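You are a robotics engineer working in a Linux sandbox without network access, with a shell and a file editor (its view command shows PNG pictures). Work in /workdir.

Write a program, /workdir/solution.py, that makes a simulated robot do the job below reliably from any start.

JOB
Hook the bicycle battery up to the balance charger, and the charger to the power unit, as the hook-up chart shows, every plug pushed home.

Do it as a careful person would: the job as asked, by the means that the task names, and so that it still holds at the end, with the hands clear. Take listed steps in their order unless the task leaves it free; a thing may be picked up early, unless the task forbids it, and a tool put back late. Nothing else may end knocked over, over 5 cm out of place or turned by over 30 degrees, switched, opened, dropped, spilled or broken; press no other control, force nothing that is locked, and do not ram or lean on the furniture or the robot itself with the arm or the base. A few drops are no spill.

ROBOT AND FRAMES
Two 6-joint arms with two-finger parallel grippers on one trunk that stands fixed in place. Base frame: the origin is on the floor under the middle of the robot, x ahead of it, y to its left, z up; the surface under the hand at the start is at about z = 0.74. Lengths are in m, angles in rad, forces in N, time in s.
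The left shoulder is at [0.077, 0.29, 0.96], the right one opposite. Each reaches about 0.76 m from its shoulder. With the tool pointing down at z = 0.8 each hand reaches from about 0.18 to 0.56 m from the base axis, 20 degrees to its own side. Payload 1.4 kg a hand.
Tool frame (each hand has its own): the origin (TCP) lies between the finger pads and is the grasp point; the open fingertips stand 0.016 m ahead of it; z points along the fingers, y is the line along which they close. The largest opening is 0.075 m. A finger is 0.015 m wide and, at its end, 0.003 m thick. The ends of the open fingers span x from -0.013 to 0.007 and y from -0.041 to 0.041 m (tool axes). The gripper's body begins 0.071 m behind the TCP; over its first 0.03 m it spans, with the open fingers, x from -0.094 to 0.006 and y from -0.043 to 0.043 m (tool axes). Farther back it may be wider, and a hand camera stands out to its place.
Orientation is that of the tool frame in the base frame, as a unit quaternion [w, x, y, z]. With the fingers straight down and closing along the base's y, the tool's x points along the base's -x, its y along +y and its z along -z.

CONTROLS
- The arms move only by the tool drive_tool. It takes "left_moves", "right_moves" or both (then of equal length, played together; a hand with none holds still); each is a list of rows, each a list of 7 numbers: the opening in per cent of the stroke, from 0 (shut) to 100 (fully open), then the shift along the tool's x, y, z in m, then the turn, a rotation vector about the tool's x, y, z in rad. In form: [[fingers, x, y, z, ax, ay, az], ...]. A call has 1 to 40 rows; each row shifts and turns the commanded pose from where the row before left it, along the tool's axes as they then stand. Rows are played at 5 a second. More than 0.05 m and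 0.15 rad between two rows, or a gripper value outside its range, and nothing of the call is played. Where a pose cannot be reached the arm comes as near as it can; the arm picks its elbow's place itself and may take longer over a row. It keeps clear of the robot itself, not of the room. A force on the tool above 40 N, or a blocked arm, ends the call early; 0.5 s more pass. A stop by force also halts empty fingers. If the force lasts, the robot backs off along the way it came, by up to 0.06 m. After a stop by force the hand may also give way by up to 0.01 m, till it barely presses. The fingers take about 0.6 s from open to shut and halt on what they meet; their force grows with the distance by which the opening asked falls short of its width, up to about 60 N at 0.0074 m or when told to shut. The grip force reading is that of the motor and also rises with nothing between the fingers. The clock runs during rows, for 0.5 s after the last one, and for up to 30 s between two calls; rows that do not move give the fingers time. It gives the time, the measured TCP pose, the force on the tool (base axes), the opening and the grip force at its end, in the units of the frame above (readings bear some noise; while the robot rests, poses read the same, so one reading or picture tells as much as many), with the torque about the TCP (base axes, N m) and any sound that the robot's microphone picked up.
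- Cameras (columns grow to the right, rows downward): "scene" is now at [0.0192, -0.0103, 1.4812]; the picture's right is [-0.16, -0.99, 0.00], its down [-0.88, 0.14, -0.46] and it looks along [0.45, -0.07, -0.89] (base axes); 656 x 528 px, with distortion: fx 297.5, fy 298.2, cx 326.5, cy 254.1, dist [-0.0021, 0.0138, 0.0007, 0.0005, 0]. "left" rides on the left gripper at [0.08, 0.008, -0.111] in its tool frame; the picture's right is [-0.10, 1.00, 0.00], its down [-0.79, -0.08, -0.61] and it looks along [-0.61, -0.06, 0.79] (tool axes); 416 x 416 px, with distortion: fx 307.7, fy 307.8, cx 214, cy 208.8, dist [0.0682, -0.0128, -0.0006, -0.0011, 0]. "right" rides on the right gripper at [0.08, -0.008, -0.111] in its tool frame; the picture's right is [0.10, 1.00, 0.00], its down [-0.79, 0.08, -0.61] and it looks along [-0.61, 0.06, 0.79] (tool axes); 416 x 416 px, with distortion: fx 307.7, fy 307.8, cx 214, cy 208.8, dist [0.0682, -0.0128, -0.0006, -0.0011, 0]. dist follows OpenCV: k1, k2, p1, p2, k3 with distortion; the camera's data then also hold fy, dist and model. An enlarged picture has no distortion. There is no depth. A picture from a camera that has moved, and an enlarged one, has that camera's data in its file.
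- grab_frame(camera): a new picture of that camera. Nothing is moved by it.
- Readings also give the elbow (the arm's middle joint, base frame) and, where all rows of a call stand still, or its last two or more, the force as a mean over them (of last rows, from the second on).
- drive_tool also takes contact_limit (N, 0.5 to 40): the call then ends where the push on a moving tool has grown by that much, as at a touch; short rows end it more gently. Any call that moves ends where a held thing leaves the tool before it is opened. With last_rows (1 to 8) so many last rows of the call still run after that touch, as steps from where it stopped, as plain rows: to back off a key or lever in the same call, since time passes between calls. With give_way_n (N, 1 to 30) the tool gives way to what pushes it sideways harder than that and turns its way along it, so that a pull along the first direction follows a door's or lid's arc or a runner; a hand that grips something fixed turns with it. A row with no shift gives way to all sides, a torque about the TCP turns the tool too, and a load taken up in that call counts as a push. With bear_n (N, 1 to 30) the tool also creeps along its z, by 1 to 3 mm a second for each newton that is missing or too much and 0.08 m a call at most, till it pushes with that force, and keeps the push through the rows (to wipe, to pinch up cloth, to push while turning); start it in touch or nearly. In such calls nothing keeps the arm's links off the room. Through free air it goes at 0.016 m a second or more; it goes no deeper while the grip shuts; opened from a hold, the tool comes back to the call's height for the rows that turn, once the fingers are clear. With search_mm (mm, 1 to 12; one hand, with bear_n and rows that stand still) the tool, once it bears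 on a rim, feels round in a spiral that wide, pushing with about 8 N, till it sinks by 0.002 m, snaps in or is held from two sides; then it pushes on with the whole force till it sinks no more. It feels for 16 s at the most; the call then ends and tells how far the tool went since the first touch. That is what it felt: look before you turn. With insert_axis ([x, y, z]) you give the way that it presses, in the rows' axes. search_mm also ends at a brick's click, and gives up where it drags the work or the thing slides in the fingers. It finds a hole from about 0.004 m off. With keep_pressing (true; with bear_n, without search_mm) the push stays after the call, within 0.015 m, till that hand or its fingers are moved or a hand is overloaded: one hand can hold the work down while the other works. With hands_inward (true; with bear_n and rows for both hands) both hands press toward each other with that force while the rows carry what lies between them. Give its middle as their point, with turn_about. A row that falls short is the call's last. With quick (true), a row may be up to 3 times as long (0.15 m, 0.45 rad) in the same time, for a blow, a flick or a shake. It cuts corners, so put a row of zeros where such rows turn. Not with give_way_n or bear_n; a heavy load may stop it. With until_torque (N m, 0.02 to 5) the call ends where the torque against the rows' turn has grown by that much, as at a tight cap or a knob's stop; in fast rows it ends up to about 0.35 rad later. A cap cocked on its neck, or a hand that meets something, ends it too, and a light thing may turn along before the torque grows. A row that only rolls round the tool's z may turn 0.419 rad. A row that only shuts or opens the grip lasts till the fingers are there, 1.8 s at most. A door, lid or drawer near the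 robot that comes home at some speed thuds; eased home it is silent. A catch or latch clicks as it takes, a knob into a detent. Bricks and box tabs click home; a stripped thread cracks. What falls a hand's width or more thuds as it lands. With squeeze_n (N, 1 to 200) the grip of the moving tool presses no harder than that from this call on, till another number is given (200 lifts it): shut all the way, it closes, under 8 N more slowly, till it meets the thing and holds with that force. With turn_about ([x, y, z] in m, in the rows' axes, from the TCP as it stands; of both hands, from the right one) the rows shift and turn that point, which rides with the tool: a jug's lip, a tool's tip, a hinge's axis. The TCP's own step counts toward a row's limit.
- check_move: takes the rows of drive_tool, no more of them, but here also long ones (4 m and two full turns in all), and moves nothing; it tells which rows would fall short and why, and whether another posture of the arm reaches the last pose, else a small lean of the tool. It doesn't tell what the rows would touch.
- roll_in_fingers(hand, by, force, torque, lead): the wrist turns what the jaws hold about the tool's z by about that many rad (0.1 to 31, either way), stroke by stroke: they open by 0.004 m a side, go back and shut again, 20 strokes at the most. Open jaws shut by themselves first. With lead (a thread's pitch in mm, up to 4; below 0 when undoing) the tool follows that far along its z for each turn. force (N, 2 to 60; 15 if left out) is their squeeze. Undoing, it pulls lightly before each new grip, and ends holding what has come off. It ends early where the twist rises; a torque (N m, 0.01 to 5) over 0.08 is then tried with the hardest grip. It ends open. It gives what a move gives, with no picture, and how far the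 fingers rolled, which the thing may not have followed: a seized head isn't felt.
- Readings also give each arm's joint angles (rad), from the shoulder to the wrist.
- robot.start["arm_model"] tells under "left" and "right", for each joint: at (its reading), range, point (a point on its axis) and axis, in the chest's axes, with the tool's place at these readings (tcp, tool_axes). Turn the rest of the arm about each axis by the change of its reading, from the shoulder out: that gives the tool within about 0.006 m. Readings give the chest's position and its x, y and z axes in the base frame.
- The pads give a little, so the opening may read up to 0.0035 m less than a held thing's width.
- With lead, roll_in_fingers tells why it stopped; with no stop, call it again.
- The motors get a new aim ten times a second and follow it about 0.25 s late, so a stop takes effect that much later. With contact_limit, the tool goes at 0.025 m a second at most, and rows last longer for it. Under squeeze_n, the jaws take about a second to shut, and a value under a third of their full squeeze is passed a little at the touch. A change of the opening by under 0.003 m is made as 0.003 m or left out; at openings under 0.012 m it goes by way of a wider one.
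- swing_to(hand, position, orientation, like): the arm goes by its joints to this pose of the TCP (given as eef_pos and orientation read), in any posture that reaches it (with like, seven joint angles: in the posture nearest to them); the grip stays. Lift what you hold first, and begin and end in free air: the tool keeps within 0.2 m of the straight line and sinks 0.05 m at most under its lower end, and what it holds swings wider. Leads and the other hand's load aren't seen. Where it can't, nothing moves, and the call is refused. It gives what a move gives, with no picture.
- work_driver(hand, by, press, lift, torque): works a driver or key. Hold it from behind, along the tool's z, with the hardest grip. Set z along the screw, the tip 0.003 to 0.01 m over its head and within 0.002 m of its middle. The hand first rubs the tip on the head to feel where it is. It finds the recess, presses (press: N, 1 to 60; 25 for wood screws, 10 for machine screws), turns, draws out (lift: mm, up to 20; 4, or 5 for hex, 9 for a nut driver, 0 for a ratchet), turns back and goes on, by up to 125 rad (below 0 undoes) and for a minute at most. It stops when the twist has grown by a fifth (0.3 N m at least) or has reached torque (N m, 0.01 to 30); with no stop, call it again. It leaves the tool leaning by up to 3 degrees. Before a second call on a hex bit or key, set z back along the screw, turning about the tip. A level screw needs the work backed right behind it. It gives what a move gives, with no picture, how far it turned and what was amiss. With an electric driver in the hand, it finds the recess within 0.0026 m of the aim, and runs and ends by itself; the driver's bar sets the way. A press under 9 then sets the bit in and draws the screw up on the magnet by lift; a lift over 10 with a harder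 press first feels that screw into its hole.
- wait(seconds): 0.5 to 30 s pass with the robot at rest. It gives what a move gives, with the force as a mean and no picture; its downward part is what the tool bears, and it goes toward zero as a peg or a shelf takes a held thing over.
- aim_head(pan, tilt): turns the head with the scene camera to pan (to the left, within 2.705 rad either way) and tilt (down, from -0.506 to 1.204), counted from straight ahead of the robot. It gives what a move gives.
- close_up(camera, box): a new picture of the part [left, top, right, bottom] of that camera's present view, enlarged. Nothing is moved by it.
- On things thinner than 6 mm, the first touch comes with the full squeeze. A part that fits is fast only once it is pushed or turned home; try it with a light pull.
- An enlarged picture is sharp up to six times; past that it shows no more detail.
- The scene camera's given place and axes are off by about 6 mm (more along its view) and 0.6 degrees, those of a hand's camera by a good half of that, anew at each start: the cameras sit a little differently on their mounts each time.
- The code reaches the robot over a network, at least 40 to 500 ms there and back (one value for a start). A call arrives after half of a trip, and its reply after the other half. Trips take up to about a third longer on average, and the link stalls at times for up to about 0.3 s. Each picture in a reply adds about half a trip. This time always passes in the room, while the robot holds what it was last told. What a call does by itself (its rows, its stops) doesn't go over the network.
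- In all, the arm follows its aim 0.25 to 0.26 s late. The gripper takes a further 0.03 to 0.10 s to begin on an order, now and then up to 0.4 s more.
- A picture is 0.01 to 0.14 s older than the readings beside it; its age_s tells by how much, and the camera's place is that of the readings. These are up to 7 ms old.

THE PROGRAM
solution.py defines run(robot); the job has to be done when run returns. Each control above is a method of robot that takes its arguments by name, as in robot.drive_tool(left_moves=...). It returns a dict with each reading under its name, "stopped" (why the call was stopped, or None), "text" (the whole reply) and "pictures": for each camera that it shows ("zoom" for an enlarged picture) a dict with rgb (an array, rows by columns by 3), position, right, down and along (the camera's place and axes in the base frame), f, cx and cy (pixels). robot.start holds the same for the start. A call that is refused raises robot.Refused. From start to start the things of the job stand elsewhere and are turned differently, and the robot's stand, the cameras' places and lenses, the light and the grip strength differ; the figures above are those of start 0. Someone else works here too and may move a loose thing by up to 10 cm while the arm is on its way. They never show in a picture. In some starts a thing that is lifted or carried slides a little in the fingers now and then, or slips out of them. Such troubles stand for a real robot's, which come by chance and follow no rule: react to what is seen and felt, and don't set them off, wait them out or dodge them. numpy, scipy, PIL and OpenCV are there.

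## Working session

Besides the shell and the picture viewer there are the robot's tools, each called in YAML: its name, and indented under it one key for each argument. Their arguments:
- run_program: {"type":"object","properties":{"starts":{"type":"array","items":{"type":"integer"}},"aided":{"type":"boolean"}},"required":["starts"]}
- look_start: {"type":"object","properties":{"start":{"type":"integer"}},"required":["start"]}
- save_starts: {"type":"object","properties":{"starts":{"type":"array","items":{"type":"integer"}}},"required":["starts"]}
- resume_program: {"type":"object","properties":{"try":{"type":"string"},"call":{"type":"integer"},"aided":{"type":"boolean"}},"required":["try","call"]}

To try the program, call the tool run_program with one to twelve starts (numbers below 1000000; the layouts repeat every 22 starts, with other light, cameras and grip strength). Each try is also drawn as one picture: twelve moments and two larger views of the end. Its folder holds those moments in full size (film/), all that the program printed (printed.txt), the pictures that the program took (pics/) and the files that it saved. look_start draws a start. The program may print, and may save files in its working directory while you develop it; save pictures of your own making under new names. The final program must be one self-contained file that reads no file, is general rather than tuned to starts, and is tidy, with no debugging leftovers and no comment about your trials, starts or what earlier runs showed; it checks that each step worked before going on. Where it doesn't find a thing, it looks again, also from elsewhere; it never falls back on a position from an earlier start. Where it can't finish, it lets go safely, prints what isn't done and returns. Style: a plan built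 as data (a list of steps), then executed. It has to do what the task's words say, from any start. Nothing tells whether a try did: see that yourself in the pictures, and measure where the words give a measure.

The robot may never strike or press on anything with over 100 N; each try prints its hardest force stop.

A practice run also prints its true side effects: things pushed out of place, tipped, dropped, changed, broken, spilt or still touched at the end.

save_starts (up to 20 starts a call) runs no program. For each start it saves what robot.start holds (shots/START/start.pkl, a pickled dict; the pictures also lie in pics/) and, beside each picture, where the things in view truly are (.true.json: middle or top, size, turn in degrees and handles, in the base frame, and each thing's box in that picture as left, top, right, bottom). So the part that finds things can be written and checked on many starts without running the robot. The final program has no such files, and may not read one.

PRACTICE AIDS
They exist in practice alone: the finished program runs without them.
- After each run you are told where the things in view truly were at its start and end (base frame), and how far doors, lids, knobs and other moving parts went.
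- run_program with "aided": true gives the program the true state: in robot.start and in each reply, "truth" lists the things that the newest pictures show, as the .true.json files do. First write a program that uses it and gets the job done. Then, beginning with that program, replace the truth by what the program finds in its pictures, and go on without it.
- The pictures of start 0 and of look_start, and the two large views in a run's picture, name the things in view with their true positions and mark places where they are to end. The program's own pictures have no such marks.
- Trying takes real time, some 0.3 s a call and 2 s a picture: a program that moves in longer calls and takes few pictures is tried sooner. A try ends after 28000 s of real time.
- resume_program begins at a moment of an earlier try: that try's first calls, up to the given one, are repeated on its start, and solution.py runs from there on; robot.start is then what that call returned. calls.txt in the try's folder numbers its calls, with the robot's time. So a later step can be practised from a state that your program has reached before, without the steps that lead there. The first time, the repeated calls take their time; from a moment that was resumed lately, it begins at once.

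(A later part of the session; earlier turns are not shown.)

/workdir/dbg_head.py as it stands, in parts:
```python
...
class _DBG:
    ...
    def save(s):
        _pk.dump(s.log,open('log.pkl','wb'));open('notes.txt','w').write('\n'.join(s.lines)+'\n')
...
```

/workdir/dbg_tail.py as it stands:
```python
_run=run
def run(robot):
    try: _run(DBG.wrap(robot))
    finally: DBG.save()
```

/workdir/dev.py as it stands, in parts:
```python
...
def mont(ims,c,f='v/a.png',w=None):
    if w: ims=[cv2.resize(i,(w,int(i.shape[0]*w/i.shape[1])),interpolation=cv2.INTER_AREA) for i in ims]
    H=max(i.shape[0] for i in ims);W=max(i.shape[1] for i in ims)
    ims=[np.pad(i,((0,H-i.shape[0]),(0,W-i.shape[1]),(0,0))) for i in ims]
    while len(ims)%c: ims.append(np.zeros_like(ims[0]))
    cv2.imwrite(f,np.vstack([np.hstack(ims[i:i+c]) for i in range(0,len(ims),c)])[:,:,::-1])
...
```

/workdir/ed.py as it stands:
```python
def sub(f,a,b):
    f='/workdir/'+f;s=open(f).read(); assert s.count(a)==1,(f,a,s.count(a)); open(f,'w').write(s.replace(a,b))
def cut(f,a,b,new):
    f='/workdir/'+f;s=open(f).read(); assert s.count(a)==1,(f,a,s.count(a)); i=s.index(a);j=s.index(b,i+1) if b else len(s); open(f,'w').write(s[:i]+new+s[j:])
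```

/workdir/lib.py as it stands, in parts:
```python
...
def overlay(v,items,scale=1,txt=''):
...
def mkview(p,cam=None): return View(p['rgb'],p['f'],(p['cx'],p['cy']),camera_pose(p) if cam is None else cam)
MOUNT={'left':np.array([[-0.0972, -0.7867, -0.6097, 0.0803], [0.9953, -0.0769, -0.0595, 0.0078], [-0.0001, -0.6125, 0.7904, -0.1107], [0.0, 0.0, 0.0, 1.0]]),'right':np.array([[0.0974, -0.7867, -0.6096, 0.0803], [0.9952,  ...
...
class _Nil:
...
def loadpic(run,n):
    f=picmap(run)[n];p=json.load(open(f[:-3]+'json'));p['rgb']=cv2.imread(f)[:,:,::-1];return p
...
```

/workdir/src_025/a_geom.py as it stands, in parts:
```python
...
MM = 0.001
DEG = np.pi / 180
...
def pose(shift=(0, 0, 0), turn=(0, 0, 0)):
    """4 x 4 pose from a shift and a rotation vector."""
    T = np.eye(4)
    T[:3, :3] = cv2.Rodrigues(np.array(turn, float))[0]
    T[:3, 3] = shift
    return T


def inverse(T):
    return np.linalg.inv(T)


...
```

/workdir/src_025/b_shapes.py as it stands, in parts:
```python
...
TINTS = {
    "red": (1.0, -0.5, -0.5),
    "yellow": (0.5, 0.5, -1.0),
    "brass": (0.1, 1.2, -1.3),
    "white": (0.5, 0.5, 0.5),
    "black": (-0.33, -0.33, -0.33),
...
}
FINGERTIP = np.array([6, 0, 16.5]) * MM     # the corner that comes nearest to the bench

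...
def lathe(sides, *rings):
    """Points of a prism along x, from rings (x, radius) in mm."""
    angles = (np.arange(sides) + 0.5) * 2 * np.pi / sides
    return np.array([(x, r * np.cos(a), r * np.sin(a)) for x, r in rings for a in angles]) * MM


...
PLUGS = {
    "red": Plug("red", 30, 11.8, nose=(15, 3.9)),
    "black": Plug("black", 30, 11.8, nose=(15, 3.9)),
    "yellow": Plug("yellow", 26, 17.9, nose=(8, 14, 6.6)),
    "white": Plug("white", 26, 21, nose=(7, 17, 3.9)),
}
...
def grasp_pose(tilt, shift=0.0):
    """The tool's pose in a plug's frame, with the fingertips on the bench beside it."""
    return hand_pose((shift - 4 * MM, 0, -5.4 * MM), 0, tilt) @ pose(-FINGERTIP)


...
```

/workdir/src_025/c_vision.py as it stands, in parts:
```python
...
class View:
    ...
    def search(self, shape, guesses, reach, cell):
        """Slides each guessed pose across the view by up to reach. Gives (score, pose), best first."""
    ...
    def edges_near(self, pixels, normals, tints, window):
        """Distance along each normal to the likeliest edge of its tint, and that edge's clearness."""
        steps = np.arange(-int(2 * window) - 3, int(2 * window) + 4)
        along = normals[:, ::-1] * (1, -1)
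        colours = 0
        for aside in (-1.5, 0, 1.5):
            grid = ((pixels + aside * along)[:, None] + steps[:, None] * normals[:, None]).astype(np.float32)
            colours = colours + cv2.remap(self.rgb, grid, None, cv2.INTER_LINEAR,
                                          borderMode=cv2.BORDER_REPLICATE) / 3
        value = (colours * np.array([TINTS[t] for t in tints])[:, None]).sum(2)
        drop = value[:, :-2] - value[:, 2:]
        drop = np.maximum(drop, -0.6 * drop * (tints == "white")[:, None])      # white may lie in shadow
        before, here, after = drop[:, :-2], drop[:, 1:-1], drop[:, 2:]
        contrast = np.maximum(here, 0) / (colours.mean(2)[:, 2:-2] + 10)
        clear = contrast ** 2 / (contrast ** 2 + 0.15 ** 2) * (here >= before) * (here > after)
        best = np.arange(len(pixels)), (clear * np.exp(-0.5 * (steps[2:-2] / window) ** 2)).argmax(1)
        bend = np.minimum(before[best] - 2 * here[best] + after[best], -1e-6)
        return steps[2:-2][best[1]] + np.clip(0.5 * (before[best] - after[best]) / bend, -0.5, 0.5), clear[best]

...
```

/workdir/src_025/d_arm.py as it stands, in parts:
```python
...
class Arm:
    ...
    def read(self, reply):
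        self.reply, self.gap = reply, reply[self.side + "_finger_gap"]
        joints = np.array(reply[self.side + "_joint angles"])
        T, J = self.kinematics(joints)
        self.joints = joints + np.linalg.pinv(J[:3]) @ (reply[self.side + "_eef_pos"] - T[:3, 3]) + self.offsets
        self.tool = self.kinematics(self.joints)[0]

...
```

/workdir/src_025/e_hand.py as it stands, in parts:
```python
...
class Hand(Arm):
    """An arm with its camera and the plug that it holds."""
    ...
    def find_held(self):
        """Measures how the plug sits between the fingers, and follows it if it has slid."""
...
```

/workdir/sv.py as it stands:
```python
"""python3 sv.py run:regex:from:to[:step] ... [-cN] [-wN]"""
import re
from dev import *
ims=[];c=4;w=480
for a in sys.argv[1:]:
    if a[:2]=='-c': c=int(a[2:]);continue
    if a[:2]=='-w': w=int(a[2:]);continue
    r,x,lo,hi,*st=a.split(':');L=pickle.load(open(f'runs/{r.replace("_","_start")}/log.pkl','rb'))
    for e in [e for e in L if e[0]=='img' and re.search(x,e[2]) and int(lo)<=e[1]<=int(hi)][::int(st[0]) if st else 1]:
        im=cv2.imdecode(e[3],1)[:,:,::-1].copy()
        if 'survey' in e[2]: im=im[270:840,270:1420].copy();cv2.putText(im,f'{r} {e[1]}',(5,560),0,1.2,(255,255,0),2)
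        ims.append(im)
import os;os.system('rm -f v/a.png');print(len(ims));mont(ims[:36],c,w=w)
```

```bash
cd /workdir; cat th.py; python3 - <<'E'
import glob,re
for d in sorted(glob.glob('runs/02[45]*')):
    for part in open(d+'/notes.txt').read().split('CHOICE')[1:]:
        if 'black' in part[:30] and 'True' in part[:60]:
            l=[l for l in part.split('\n') if ' held ' in l][0];t=[l for l in part.split('\n') if ' tip ' in l][-1]
            h=l.split('[')[2].split()
            print(f"{d[5:].replace('start','')}:{l[1:].split()[0]}{part[4]} {l.split()[3]} x{float(h[0]):.1f} d{float(t.split('tip [')[1].split()[0]):.1f}",end=' | ')
E
python3 sv.py 024_65:held:217:239 025_45:held:233:256 025_49:held:245:289 025_50:held:196:243 025_59:held:248:291 025_61:held:271:315 -c4 -w480
```

```text
"""offline held test: python3 th.py 019_34 ..."""
from lib import *
import re
num=lambda l,i=2:np.array([float(x) for x in l.split('[')[i].split(']')[0].split()])
ims=[]
class D:
    def p(s,*a): print(' ',*[('%.2f'%x if isinstance(x,float) else x) for x in a])
    def show(s,v,items,txt=''): ims.append(overlay(v,[(a,b,(0,255,0)) for a,b in items],1,txt))
import lib;lib.DBG=D()
for r in [a for a in sys.argv[1:] if a[0]!='-']:
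    run=r.replace('_','_start');mounts={};gains={}
    for l in open(f'runs/{run}/notes.txt'):
        n=int(l[1:].split()[0])
        if '] fingers ' in l:
            side='left' if 'left' not in mounts else 'right';mounts[side]=inverse(pose(num(l)*MM))@MOUNT[side]
            p=loadpic(run,n)['rgb'];gains[side]=120/np.median(p[:p.shape[0]//2].reshape(-1,3),0)
        elif 'CHOICE' in l: m=re.search(r"', '(\w+)'\), '(\w+)', (\S+), .* tilt (\S+)",l);c,side,sh,tilt=m[1],m[2],float(m[3]),float(m[4])
        elif 'grasp miss' in l: held=inverse(pose(num(l)[:3]*(MM,0,0))@grasp_pose(tilt*DEG,sh))
        elif '] held ' in l and (c in('red','black') or '-a' in sys.argv):
            p=loadpic(run,n);h=Hand.__new__(Hand);h.tool=np.eye(4);h.mount=mounts[side];h.plug=PLUGS[c];h.held=held;h.gap=float(l.split()[-1])*MM
            class C: view=staticmethod(lambda place,*a:mkview({**p,'rgb':p['rgb']*gains[side]},place))
            h.camera=C;print(r,n,c,end='')
            try: h.find_held()
            except Trouble as e: print(e)
mont(ims[:30],5,w=400)
024_44:228c 0.76 x-1.3 d13.1 | 024_44:314p 0.78 x1.9 d13.2 | 024_46:303c 0.45 x-3.5 d13.0 | 024_46:506p 0.57 x-0.7 d11.1 | 024_47:357c 0.46 x-3.5 d12.9 | 024_47:463p 0.72 x-0.4 d13.7 | 024_48:240c 0.61 x-1.4 d11.7 | 024_48:305p 0.62 x-0.4 d14.9 | 024_51:380c 0.64 x-2.4 d11.8 | 024_51:531p 0.51 x-0.5 d13.2 | 024_53:263c 0.60 x-0.8 d11.7 | 024_53:306p 0.69 x0.1 d12.6 | 024_54:282c 0.73 x-0.5 d12.0 | 024_54:457p 0.57 x-0.4 d13.0 | 024_56:319c 0.45 x-2.6 d12.2 | 024_56:470p 0.55 x-2.3 d12.5 | 024_57:273c 0.45 x-3.5 d10.4 | 024_57:407p 0.54 x-1.2 d11.6 | 024_58:238c 0.60 x-1.4 d11.6 | 024_58:349p 0.62 x-0.5 d12.2 | 024_60:258c 0.69 x1.1 d11.4 | 024_60:366p 0.82 x1.0 d11.1 | 024_65:217c 0.61 x-3.7 d6.4 | 024_65:372p 0.64 x-0.2 d11.6 |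 025_45:233c 0.49 x-4.6 d6.7 | 025_45:385p 0.60 x-0.5 d11.9 | 025_49:261c 0.66 x-0.7 d11.8 | 025_49:366p 0.73 x0.1 d9.9 | 025_50:213c 0.56 x-2.7 d8.6 | 025_50:326p 0.76 x-2.0 d13.2 | 025_59:263c 0.69 x-0.5 d12.1 | 025_59:393p 0.64 x-0.4 d12.7 | 025_61:287c 0.52 x-3.9 d11.1 | 025_61:416p 0.59 x-1.7 d12.9 | 025_68:342c 0.65 x-0.6 d11.4 | 025_68:540p 0.56 x-0.9 d12.9 | 025_69:264c 0.75 x-0.2 d11.1 | 025_69:352p 0.80 x1.2 d12.8 | 025_70:236c 0.64 x-0.4 d13.7 | 025_70:369p 0.65 x-1.6 d11.1 | 025_73:285c 0.60 x-1.7 d11.4 | 025_73:442p 0.62 x-0.2 d12.6 | 025_78:305c 0.63 x-1.8 d8.9 | 025_78:466p 0.71 x-1.2 d10.9 | 025_79:242c 0.60 x0.8 d12.4 | 025_79:372p 0.72 x0.8 d10.7 | 025_80:260c 0.56 x-0.4 d11.3 | 025_80:434p 0.70 x-0.4 d10.6 | 8
```

View /workdir/v/a.png

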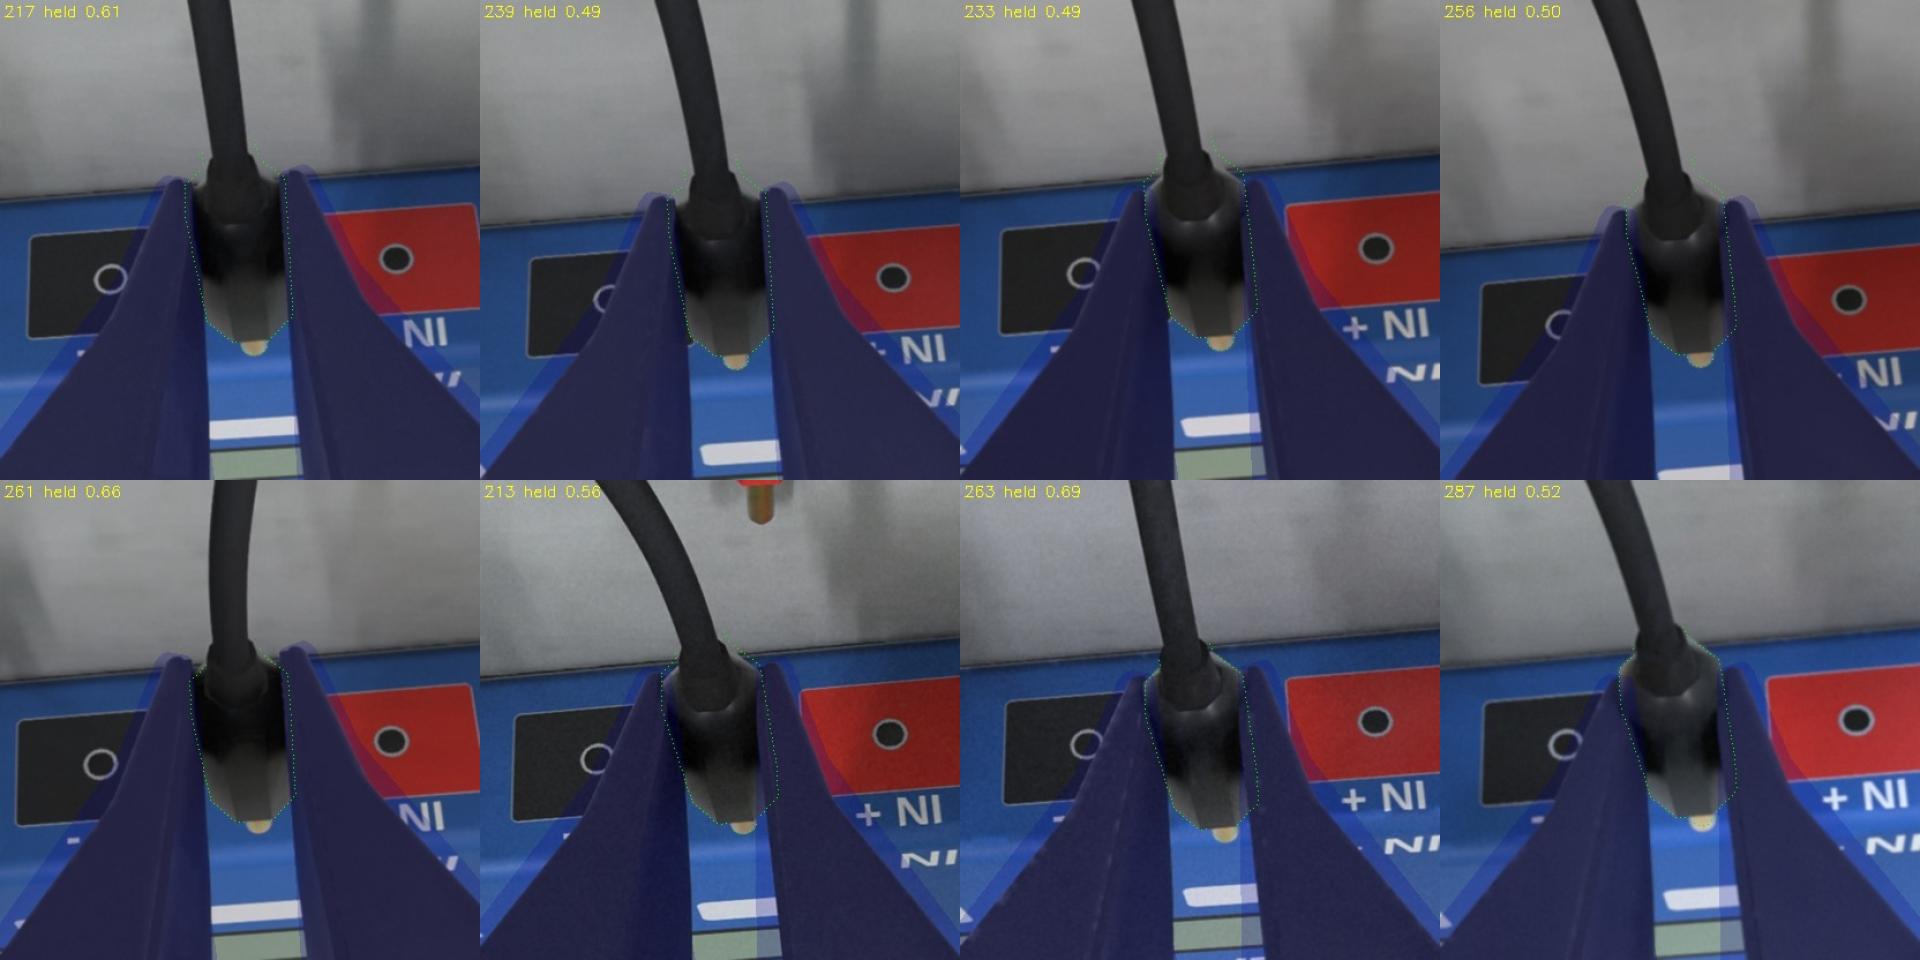

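```bash
cd /workdir; cat > /tmp/e.py <<'E'
from ed import *
f='src/c_vision.py'
cut(f,'        value = (colours * np.array([TINTS[t]','        before, here, after','''        weights = np.array([(TINTS[tint], OTHER_TINTS.get(tint, TINTS[tint])) for tint in tints])
        drop = np.einsum("psc,ptc->pst", colours[:, :-2] - colours[:, 2:], weights).max(2)
''')
sub('src/b_shapes.py','''FINGERTIP = np''','''OTHER_TINTS = {"white": (-0.3, -0.3, -0.3), "dull": TINTS["black"]}     # white in shadow, black before grey
FINGERTIP = np''')
E
PYTHONPATH=. python3 /tmp/e.py
cat > th2.py <<'E'
"""offline held test on bananas: tip error at the last look before the snap"""
from lib import *
import lib,re,os
num=lambda l,i=2:np.array([float(x) for x in l.split('[')[i].split(']')[0].split()])
P6=lambda v:pose(v[:3]*MM,v[3:]*DEG)
if not os.path.exists('/tmp/held.pkl'):
  C=[]
  for run in sorted(d[5:] for d in glob.glob('runs/02[045]*')):
    mounts={};gains={};tip=None
    for l in open(f'runs/{run}/notes.txt'):
        n=int(l[1:].split()[0])
        if 'STEP calibrate' in l: side=l.split()[-1]
        if '] fingers ' in l:
            mounts[side]=inverse(pose(num(l)*MM))@MOUNT[side]
            p=loadpic(run,n)['rgb'];gains[side]=120/np.median(p[:p.shape[0]//2].reshape(-1,3),0)
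        elif 'CHOICE' in l: m=re.search(r"', '(\w+)'\), '(\w+)', (\S+), .* tilt (\S+)",l);c,side,sh,tilt=m[1],m[2],float(m[3]),float(m[4]);dev=l.split("'")[1][0];pic=None
        elif 'grasp miss' in l: old=held=inverse(pose(num(l)[:3]*(MM,0,0))@grasp_pose(tilt*DEG,sh))
        elif '] held ' in l: prev=old;old=prev@P6(num(l));hl=l;pic=pic or (n,float(l.split()[-1])*MM)
        elif 'SLID' in l: old=prev@P6(num(hl,3))
        elif ' tip ' in l: tip=num(l)
        elif 'snap' in l and pic and c in('red','black') and tip[0]>5:
            p=loadpic(run,pic[0]);C.append((run,pic,dev,c,{**p,'rgb':np.float32(p['rgb']*gains[side])},mounts[side],held,P6(tip)@inverse(old@PLUGS[c].tip),tip))
  pickle.dump(C,open('/tmp/held.pkl','wb'))
R=collections.defaultdict(list)
for run,pic,dev,c,p,mount,held,tool,tip in pickle.load(open('/tmp/held.pkl','rb')):
    h=Hand.__new__(Hand);h.tool=np.eye(4);h.mount=mount;h.plug=PLUGS[c];h.held=held;h.gap=pic[1]
    class C: view=staticmethod(lambda place,*a:mkview(p,place))
    h.camera=C
    try: h.find_held()
    except Trouble as e: print(run,pic,e)
    R[dev+c].append(np.r_[tip[:3],(tool@h.held@h.plug.tip)[:3,3]*1e3])
np.set_printoptions(precision=2,suppress=True,linewidth=200)
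for k,v in sorted(R.items()):
    v=np.array(v)
    for nm,w in (('old',v[:,:3]),('new',v[:,3:]))['-n' in sys.argv:]: print(k,len(v),nm,'mean',w.mean(0),'sd',w.std(0),'min',w.min(0),'max',w.max(0))
E
time python3 th2.py
```

```text
cblack 35 old mean [11.14  0.08 -0.43] sd [1.65 0.11 0.6 ] min [ 6.4  -0.14 -1.52] max [13.66  0.34  0.97]
cblack 35 new mean [12.14 -0.14 -1.35] sd [1.06 0.57 0.67] min [ 9.52 -1.89 -3.52] max [13.87  0.73  0.65]
cred 34 old mean [11.4  -0.08 -0.32] sd [1.11 0.1  0.33] min [ 9.86 -0.28 -1.17] max [15.1   0.14  0.24]
cred 34 new mean [11.52 -0.13 -0.35] sd [1.21 0.45 0.35] min [ 8.98 -0.99 -1.29] max [14.82  0.83  0.26]
pblack 34 old mean [11.92  0.06 -0.6 ] sd [1.14 0.32 0.28] min [ 9.89 -0.52 -1.2 ] max [14.87  1.03  0.04]
pblack 34 new mean [12.3  -0.06 -0.73] sd [1.34 0.64 0.54] min [ 9.23 -1.87 -1.62] max [15.55  1.14  1.4 ]
pred 34 old mean [10.93  0.16 -0.04] sd [1.24 0.29 0.49] min [ 8.05 -0.68 -1.25] max [14.89  1.04  1.19]
pred 34 new mean [11.26  0.09 -0.09] sd [1.61 0.54 0.47] min [ 8.01 -1.56 -1.18] max [15.97  1.12  1.23]
real	0m21.851s
user	0m21.301s
sys	0m0.490s
```

```bash
cd /workdir; sed -i 's/^R=collections.defaultdict(list)/exec(os.environ.get("X",""));R=collections.defaultdict(list)/' th2.py
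t(){ echo "== $1"; X="$1" python3 th2.py -n | grep "${2:-black}" | cut -c1-140; }
(t 'del OTHER_TINTS["dull"]' > /tmp/o1 &
t 'TINTS["pin"]=TINTS["dull"];s=PLUGS["black"].silhouette;s[0]=("pin",s[0][1])' > /tmp/o2; wait
t 'OTHER_TINTS["dull"]=(0.15,-0.8,0.4)' > /tmp/o3 &
t 'OTHER_TINTS["dull"]=(-.15,-.15,-.15)' > /tmp/o4; wait); cat /tmp/o[1-4]
```

```text
== del OTHER_TINTS["dull"]
cblack 35 new mean [11.01  0.02 -0.35] sd [1.4  0.49 0.8 ] min [ 7.24 -0.99 -1.92] max [13.37  1.03  1.46]
pblack 34 new mean [11.96 -0.   -0.49] sd [1.14 0.58 0.68] min [ 9.07 -1.26 -2.08] max [14.16  1.15  1.08]
== TINTS["pin"]=TINTS["dull"];s=PLUGS["black"].silhouette;s[0]=("pin",s[0][1])
cblack 35 new mean [12.04 -0.11 -1.39] sd [1.13 0.53 0.48] min [ 9.5  -1.9  -2.37] max [14.13  0.72  0.35]
pblack 34 new mean [12.34 -0.05 -0.75] sd [1.27 0.61 0.54] min [10.22 -1.87 -1.62] max [15.56  1.14  1.43]
== OTHER_TINTS["dull"]=(0.15,-0.8,0.4)
cblack 35 new mean [10.94  0.02 -0.28] sd [1.36 0.51 0.79] min [ 7.24 -0.99 -1.91] max [13.38  1.03  1.44]
pblack 34 new mean [12.03 -0.02 -0.56] sd [1.15 0.57 0.65] min [ 9.07 -1.28 -2.07] max [14.14  1.15  0.31]
== OTHER_TINTS["dull"]=(-.15,-.15,-.15)
cblack 35 new mean [11.61 -0.07 -0.9 ] sd [1.08 0.56 0.79] min [ 9.25 -1.85 -2.23] max [13.65  1.02  1.12]
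pblack 34 new mean [12.17 -0.05 -0.61] sd [1.16 0.63 0.67] min [ 9.82 -1.82 -1.58] max [15.12  1.15  1.38]
```

```bash
cd /workdir; python3 - <<'E'
s=open('th2.py').read()
s=s.replace("    v=np.array(v)\n","    v=np.array(v)\n    if '-b' in sys.argv: np.save(f'/tmp/base_{k}.npy',v)\n    b=np.load(f'/tmp/base_{k}.npy');v[:,3:]+=b[:,:3]-b[:,3:]\n")
s=s.replace("    try: h.find_held()","    if '-v' in sys.argv and dev+c=='cblack': lib.DBG=type('D',(),dict(p=lambda *a:0,show=lambda s,v,it,t:ims.append(overlay(v,[(*it[0],(0,255,0))],2,run)[200:680,260:560])))()\n    else: lib.DBG=lib._Nil()\n    try: h.find_held()").replace("exec(os","ims=[];exec(os")+"if ims: mont(ims[-18:],6,w=300)\n"
open('th2.py','w').write(s)
E
X='del OTHER_TINTS["dull"]' python3 th2.py -n -b | cut -c1-140
t(){ echo "== $1"; X="$1" python3 th2.py -n $3 | grep "${2:-black}" | cut -c1-140; }
(t 'TINTS["pin"]=TINTS["dull"];s=PLUGS["black"].silhouette;s[0]=("pin",s[0][1])' black -v > /tmp/o2 &
t 'OTHER_TINTS["dull"]=(-.15,-.15,-.15)' > /tmp/o4; wait); cat /tmp/o[24]
```

```text
cblack 35 new mean [11.14  0.08 -0.43] sd [1.65 0.11 0.6 ] min [ 6.4  -0.14 -1.52] max [13.66  0.34  0.97]
cred 34 new mean [11.4  -0.08 -0.32] sd [1.11 0.1  0.33] min [ 9.86 -0.28 -1.17] max [15.1   0.14  0.24]
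pblack 34 new mean [11.92  0.06 -0.6 ] sd [1.14 0.32 0.28] min [ 9.89 -0.52 -1.2 ] max [14.87  1.03  0.04]
pred 34 new mean [10.93  0.16 -0.04] sd [1.24 0.29 0.49] min [ 8.05 -0.68 -1.25] max [14.89  1.04  1.19]
== TINTS["pin"]=TINTS["dull"];s=PLUGS["black"].silhouette;s[0]=("pin",s[0][1])
cblack 35 new mean [12.17 -0.05 -1.48] sd [1.33 0.2  0.65] min [ 9.   -0.93 -3.05] max [14.57  0.37  0.41]
pblack 34 new mean [12.31  0.01 -0.86] sd [1.05 0.38 0.61] min [10.58 -0.94 -1.99] max [14.23  1.02  1.24]
== OTHER_TINTS["dull"]=(-.15,-.15,-.15)
cblack 35 new mean [11.74 -0.01 -0.99] sd [1.21 0.21 0.78] min [ 8.96 -0.88 -3.21] max [14.41  0.34  0.68]
pblack 34 new mean [12.13  0.   -0.72] sd [1.1  0.36 0.58] min [ 9.86 -0.89 -2.07] max [13.88  1.02  1.19]
```

View /workdir/v/a.png

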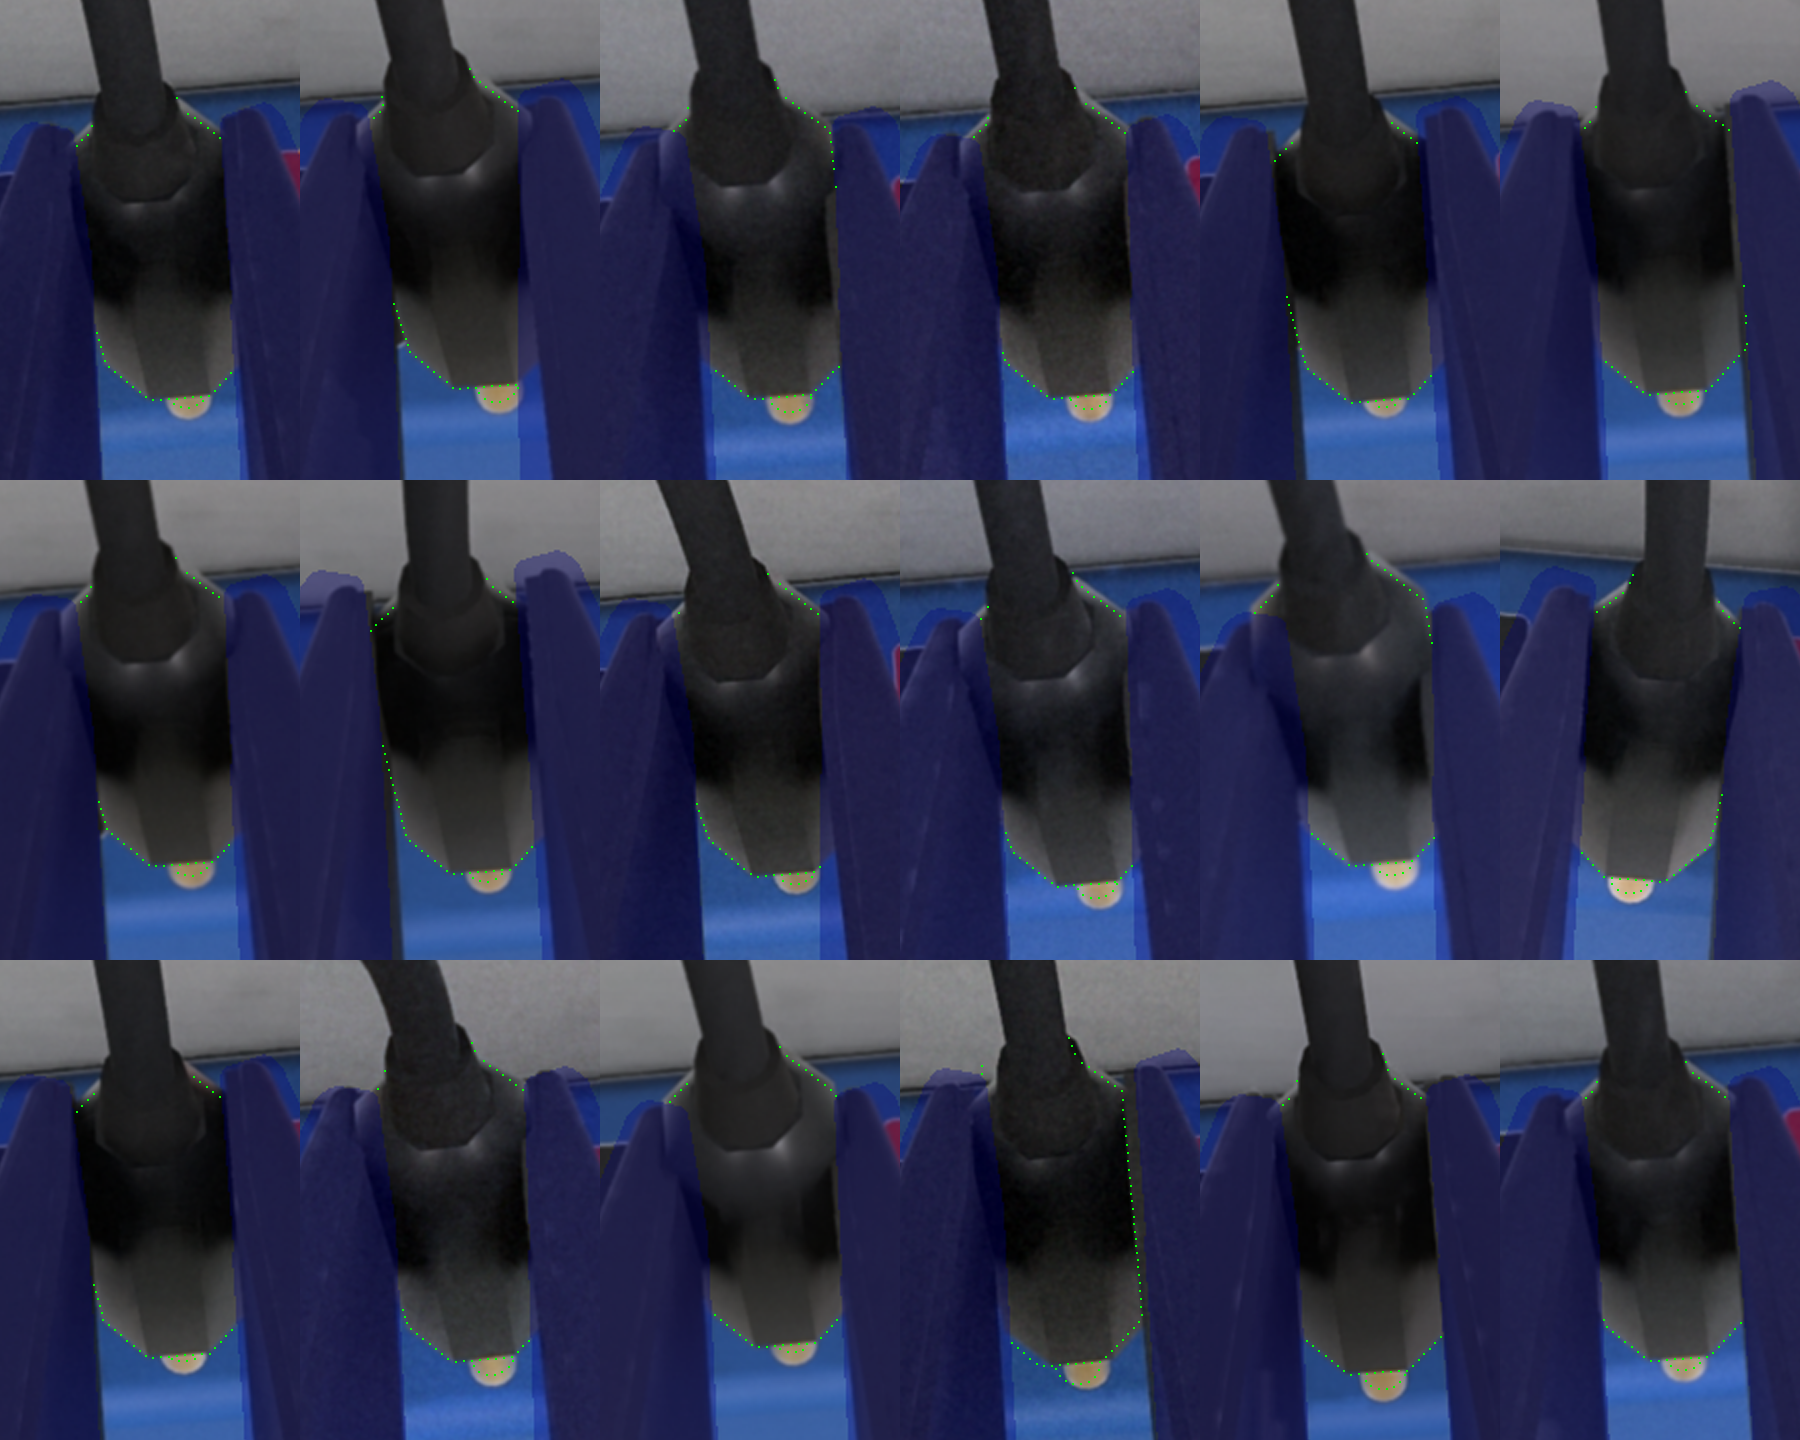

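```bash
cd /workdir; python3 - <<'E'
s=open('th2.py').read()
s=s.replace("    else: lib.DBG=lib._Nil()","    else: lib.DBG=type('D',(),dict(p=lambda *a:0,show=lambda s,v,it,t:SH[dev+c].append(float(t.split()[1]))))()")
s=s.replace("ims=[];exec(os",'''def M(c=0,r=2,e=1,rear=3.3):
    for k in ('red','black'):
        S=PLUGS[k].silhouette;S[0]=(S[0][0],lathe(16,(21,1.95),(36-r,1.95),(36,e)));S[1]=(S[1][0],lathe(8,(21-c,6.4),(rear-9,6.4),(-9,4.2)))
SH=collections.defaultdict(list);ims=[];exec(os''').replace("print(k,len(v),nm,","print(k,'%.2f'%np.mean(SH[k] or [0]),")
open('th2.py','w').write(s)
E
t(){ echo "== $1"; X="del OTHER_TINTS['dull'];$1" python3 th2.py -n | sed -E 's/ +/ /g' | cut -c1-120; }
(for c in 0 2 ; do t "M($c)"; done > /tmp/o1 & for c in 1 3; do t "M($c)"; done > /tmp/o2; wait); cat /tmp/o[12]
```

```text
== M(0)
cblack 0.58 mean [11.14 0.08 -0.43] sd [1.65 0.11 0.6 ] min [ 6.4 -0.14 -1.52] max [13.66 0.34 0.97]
cred 0.74 mean [11.4 -0.08 -0.32] sd [1.11 0.1 0.33] min [ 9.86 -0.28 -1.17] max [15.1 0.14 0.24]
pblack 0.62 mean [11.92 0.06 -0.6 ] sd [1.14 0.32 0.28] min [ 9.89 -0.52 -1.2 ] max [14.87 1.03 0.04]
pred 0.75 mean [10.93 0.16 -0.04] sd [1.24 0.29 0.49] min [ 8.05 -0.68 -1.25] max [14.89 1.04 1.19]
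== M(2)
cblack 0.66 mean [13.3 0.04 -0.76] sd [1.4 0.16 0.89] min [10.01 -0.25 -2.61] max [16.04 0.54 1.11]
cred 0.71 mean [12.01 0.05 0.86] sd [1.41 0.13 0.45] min [10.52 -0.28 -0.96] max [18.2 0.3 1.37]
pblack 0.63 mean [12.68 0.13 0.01] sd [1.3 0.34 0.57] min [ 9.75 -0.39 -1.39] max [14.86 1.12 1.06]
pred 0.72 mean [11.29 0.27 0.94] sd [1.52 0.29 0.55] min [ 6.26 -0.56 -0.3 ] max [15.12 1.21 2.39]
== M(1)
cblack 0.70 mean [11.72 0.11 -0.13] sd [1.34 0.15 0.73] min [ 8.33 -0.14 -1.81] max [14.12 0.7 1.81]
cred 0.81 mean [11.65 -0.01 0.27] sd [1.11 0.12 0.36] min [10.19 -0.26 -0.72] max [15.32 0.24 0.82]
pblack 0.67 mean [11.93 0.13 -0.03] sd [1.12 0.34 0.47] min [ 9.65 -0.48 -1. ] max [13.48 1.08 1.32]
pred 0.76 mean [11.01 0.21 0.45] sd [1.54 0.3 0.56] min [ 5.92 -0.62 -0.8 ] max [15. 1.16 1.95]
== M(3)
cblack 0.61 mean [15.03 -0.03 -1.51] sd [1.51 0.19 1.07] min [11.61 -0.34 -3.43] max [17.98 0.41 1.76]
cred 0.66 mean [12.31 0.13 1.53] sd [1.39 0.14 0.47] min [10.8 -0.2 -0.39] max [18.41 0.39 2.07]
pblack 0.61 mean [13.48 0.12 -0.07] sd [1.69 0.36 0.83] min [10.22 -0.44 -1.85] max [16.45 1.15 1.4 ]
pred 0.69 mean [11.59 0.33 1.46] sd [1.49 0.29 0.56] min [ 6.6 -0.47 0.23] max [15.26 1.24 2.87]
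```

```bash
cd /workdir && ls && diff -r src src_025; cat build.sh; wc -l src/*.py
```

```text
__pycache__
ba.py
ba2.py
bl.py
build.sh
cam.py
dbg_head.py
dbg_tail.py
dev.py
dr.py
ds1.pkl
e1.py
e2.py
e3.py
e4.py
e5.py
e6.py
e7.py
ed.py
exp_head.py
fc.py
fr.py
fr2.py
fr3.py
hs.py
kin.py
last.py
lay.py
lib.py
mk7.py
mont.py
ms.py
nt.sh
pd.py
pics
pj.py
rs.py
runs
sh.py
shots
solution.py
src
src_016
src_020
src_024
src_025
st.py
start0
sv.py
t1.out
t1.py
t2.py
t3.py
t4.py
t5.py
t6.py
t7.py
th.py
th2.py
v
zs.py
diff -r src/b_shapes.py src_025/b_shapes.py
19d18
< OTHER_TINTS = {"white": (-0.3, -0.3, -0.3), "dull": TINTS["black"]}     # white in shadow, black before grey
diff -r src/c_vision.py src_025/c_vision.py
118,119c118,120
<         weights = np.array([(TINTS[tint], OTHER_TINTS.get(tint, TINTS[tint])) for tint in tints])
<         drop = np.einsum("psc,ptc->pst", colours[:, :-2] - colours[:, 2:], weights).max(2)
---
>         value = (colours * np.array([TINTS[t] for t in tints])[:, None]).sum(2)
>         drop = value[:, :-2] - value[:, 2:]
>         drop = np.maximum(drop, -0.6 * drop * (tints == "white")[:, None])      # white may lie in shadow
#!/bin/bash
# ./build.sh dev [extra.py]  |  ./build.sh final
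cd /workdir
if [ "$1" = final ]; then cat src/*.py | grep -v '#dbg' > solution.py
else cat dbg_head.py src/*.py $2 dbg_tail.py > solution.py; fi
python3 -m py_compile solution.py && wc -l solution.py
   72 src/a_geom.py
  119 src/b_shapes.py
  189 src/c_vision.py
  142 src/d_arm.py
  255 src/e_hand.py
  325 src/f_survey.py
  235 src/g_job.py
 1337 total
```

```bash
cd /workdir && cat src/a_geom.py src/b_shapes.py
```

```text
"""Hooks the battery up to the balance charger, and the charger to the power unit."""
import collections
import itertools

import cv2
import numpy as np
from scipy import ndimage, sparse
from scipy.sparse.csgraph import dijkstra
from scipy.spatial.transform import Rotation

MM = 0.001
DEG = np.pi / 180
BENCH = 0.74


class Trouble(Exception):
    """A step did not work."""


# ---------------------------------------------------------------- poses

def pose(shift=(0, 0, 0), turn=(0, 0, 0)):
    """4 x 4 pose from a shift and a rotation vector."""
    T = np.eye(4)
    T[:3, :3] = cv2.Rodrigues(np.array(turn, float))[0]
    T[:3, 3] = shift
    return T


def inverse(T):
    return np.linalg.inv(T)


def apply(T, points):
    return np.asarray(points) @ T[:3, :3].T + T[:3, 3]


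def turn_of(T):
    return Rotation.from_matrix(T[:3, :3]).as_rotvec()


def offset(A, B):
    """Shift and turn that lead from pose A to pose B, in A's axes."""
    D = inverse(A) @ B
    return np.r_[D[:3, 3], turn_of(D)]


def yaw_of(T):
    return np.arctan2(T[1, 0], T[0, 0])


def distance(A, B):
    """How far two poses are apart, seen from above."""
    return np.linalg.norm((A - B)[:2, 3])


def spread(shift_mm, turn_deg):
    """Standard deviations of a pose's six freedoms."""
    return np.r_[np.broadcast_to(shift_mm, 3) * MM, np.broadcast_to(turn_deg, 3) * DEG]


def hand_pose(position, yaw, tilt):
    """Tool pose with the fingers down, tilted forward, and closing across the heading."""
    return pose(position, (0, 0, yaw)) @ pose(turn=(0, np.pi - tilt, 0))


def raised(T, height):
    return pose((0, 0, height)) @ T


def first(item):
    return item[0]


# ---------------------------------------------------------------- shapes
# A shape is a list of convex parts (tint, points). A later part hides the outline of an
# earlier one, and parts of one tint merge. A tint weighs red, green and blue so that the
# sum is higher inside the part than around it.

TINTS = {
    "red": (1.0, -0.5, -0.5),
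    "yellow": (0.5, 0.5, -1.0),
    "brass": (0.1, 1.2, -1.3),
    "white": (0.5, 0.5, 0.5),
    "black": (-0.33, -0.33, -0.33),
    "green": (-1.5, 2.0, -0.5),
    "blue": (-1.2, 0.0, 1.2),
    "grey": (-1.4, -0.4, 1.0),
    "dull": (0.8, -0.5, -0.5),      # black or brass before green or blue
}
OTHER_TINTS = {"white": (-0.3, -0.3, -0.3), "dull": TINTS["black"]}     # white in shadow, black before grey
FINGERTIP = np.array([6, 0, 16.5]) * MM     # the corner that comes nearest to the bench


def block(x, y, z, rounding=0.0):
    """Points of a box with rounded edges, from its three ranges in mm."""
    ways = np.array([w for w in itertools.product((-1, 0, 1), repeat=3) if any(w)], float)
    ways /= np.linalg.norm(ways, axis=1, keepdims=True)
    corners = np.array(list(itertools.product(*[(a + rounding, b - rounding) for a, b in (x, y, z)])))
    return np.unique((corners[:, None] + rounding * ways).reshape(-1, 3), axis=0) * MM


def lathe(sides, *rings):
    """Points of a prism along x, from rings (x, radius) in mm."""
    angles = (np.arange(sides) + 0.5) * 2 * np.pi / sides
    return np.array([(x, r * np.cos(a), r * np.sin(a)) for x, r in rings for a in angles]) * MM


class Plug:
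    """A kind of plug. Its frame is where it is gripped, x along the pin, z up."""

    def __init__(self, colour, length, width, nose):
        self.colour, self.width, self.nose = colour, width * MM, nose[0] * MM
        self.round = len(nose) == 2
        rear, front, tip = -9, length - 9, length - 9 + nose[0]
        self.tip = pose((tip * MM, 0, 0))
        if self.round:
            self.shape = [("brass", lathe(16, (front, nose[1] / 2), (tip - 2, nose[1] / 2), (tip, 1))),
                          (colour, lathe(8, (front, 6.4), (rear + 3.3, 6.4), (rear, 4.2)))]
        else:
            y, z = nose[1] / 2, nose[2] / 2
            self.shape = [(colour, block((front, tip), (-y, y), (-z, z))),
                          (colour, block((rear, front), (-width / 2, width / 2), (-5.85, 5.85), 1.25))]
        self.shape += [("black", lathe(12, (rear, 3.7), (rear - 7, 2.9))),
                       (None, lathe(8, (rear - 7, 2.8), (rear - 14, 3.2)))]
        dull = ("brass", "black") if colour == "black" else ("brass",)
        self.silhouette = [("dull" if tint in dull else tint, points) for tint, points in self.shape]
        self.core = np.array([(x, y * width, 0) for x in range(rear + 3, front - 2, 2) for y in (-0.3, 0, 0.3)]) * MM

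    def at_depth(self, depth):
        """Its pose in a socket's frame with the tip this far in."""
        return pose((depth, 0, 0)) @ inverse(self.tip)


PLUGS = {
    "red": Plug("red", 30, 11.8, nose=(15, 3.9)),
    "black": Plug("black", 30, 11.8, nose=(15, 3.9)),
    "yellow": Plug("yellow", 26, 17.9, nose=(8, 14, 6.6)),
    "white": Plug("white", 26, 21, nose=(7, 17, 3.9)),
}
HOLES = {"yellow": (15.0, 7.7), "white": (18.7, 5.3)}
SOCKET_HEIGHT = 20.0


class Device:
    """A box with sockets. Its frame is on the bench under the middle of its front, x inward."""

    def __init__(self, tint, width, height, rim, sockets):
        self.bounds = np.array([(0, -width / 2, 0), (100, width / 2, height)]) * MM
        self.sockets = {colour: pose((0, y * MM, SOCKET_HEIGHT * MM)) for colour, y in sockets.items()}
        self.shape = [(tint, block((0, 100), (-width / 2, width / 2), (-0.3, height - 0.3), 4.2))]
        for colour, socket in self.sockets.items():
            y, z = np.array([16.0, 10.95]) - {"white": 0.05, "black": rim + 0.45}.get(colour, rim)
            self.shape.append((colour, apply(socket, block((0, 0), (-y, y), (-z, z)))))
            if colour in HOLES:
                y, z = np.array(HOLES[colour]) / 2
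                hole = block((0, 0), (-y, y), (-z, z))
            else:
                hole = lathe(20, (0, 2.0))
            self.shape.append(("hole", apply(socket, hole)))


TINTS["hole"] = TINTS["black"]
DEVICES = {
    "power unit": Device("green", 130, 70, 0.45, {"red": 28, "black": -28}),
    "charger": Device("blue", 230, 42, 0.1, {"red": 81, "black": 27, "yellow": -27, "white": -81}),
    "battery": Device("grey", 140, 80, 0.5, {"yellow": 28, "white": -28}),
}


def hand_shape(gap):
    """The fingertips, the fingers and the gripper's body in the tool frame."""
    tip = [(6, 0, 16), (-5, 0, 16), (6, 2.5, 17.1), (6, 3.2, 15.7), (6, 6.9, -5), (6, 0, -5), (-23.8, 0.3, -5)]
    root = [(6, 6.9, -5), (6, 0, -5), (-23.8, 0, -5), (-50, -0.5, -38), (7, 25, -54), (7, 28, -71),
            (7, 0, -71), (-90, 0, -71)]
    parts = []
    for tint, points in (("black", tip), (None, root)):
        finger = np.array(points) * MM + (0, gap / 2, 0)
        parts += [(tint, finger), (tint, finger * (1, -1, 1))]
    return parts + [(None, block((-94, 7), (-55, 55), (-110, -62)))]


def grasp_pose(tilt, shift=0.0):
    """The tool's pose in a plug's frame, with the fingertips on the bench beside it."""
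    return hand_pose((shift - 4 * MM, 0, -5.4 * MM), 0, tilt) @ pose(-FINGERTIP)


def hand_points(gap):
    """Points all over the fingers, the gripper's body and the camera."""
    parts = [points for _, points in hand_shape(gap)] + [block((60, 100), (-30, 30), (-140, -98))]
    return np.concatenate([np.linspace(a, b, 15) for points in parts for a, b in itertools.combinations(points, 2)])
```

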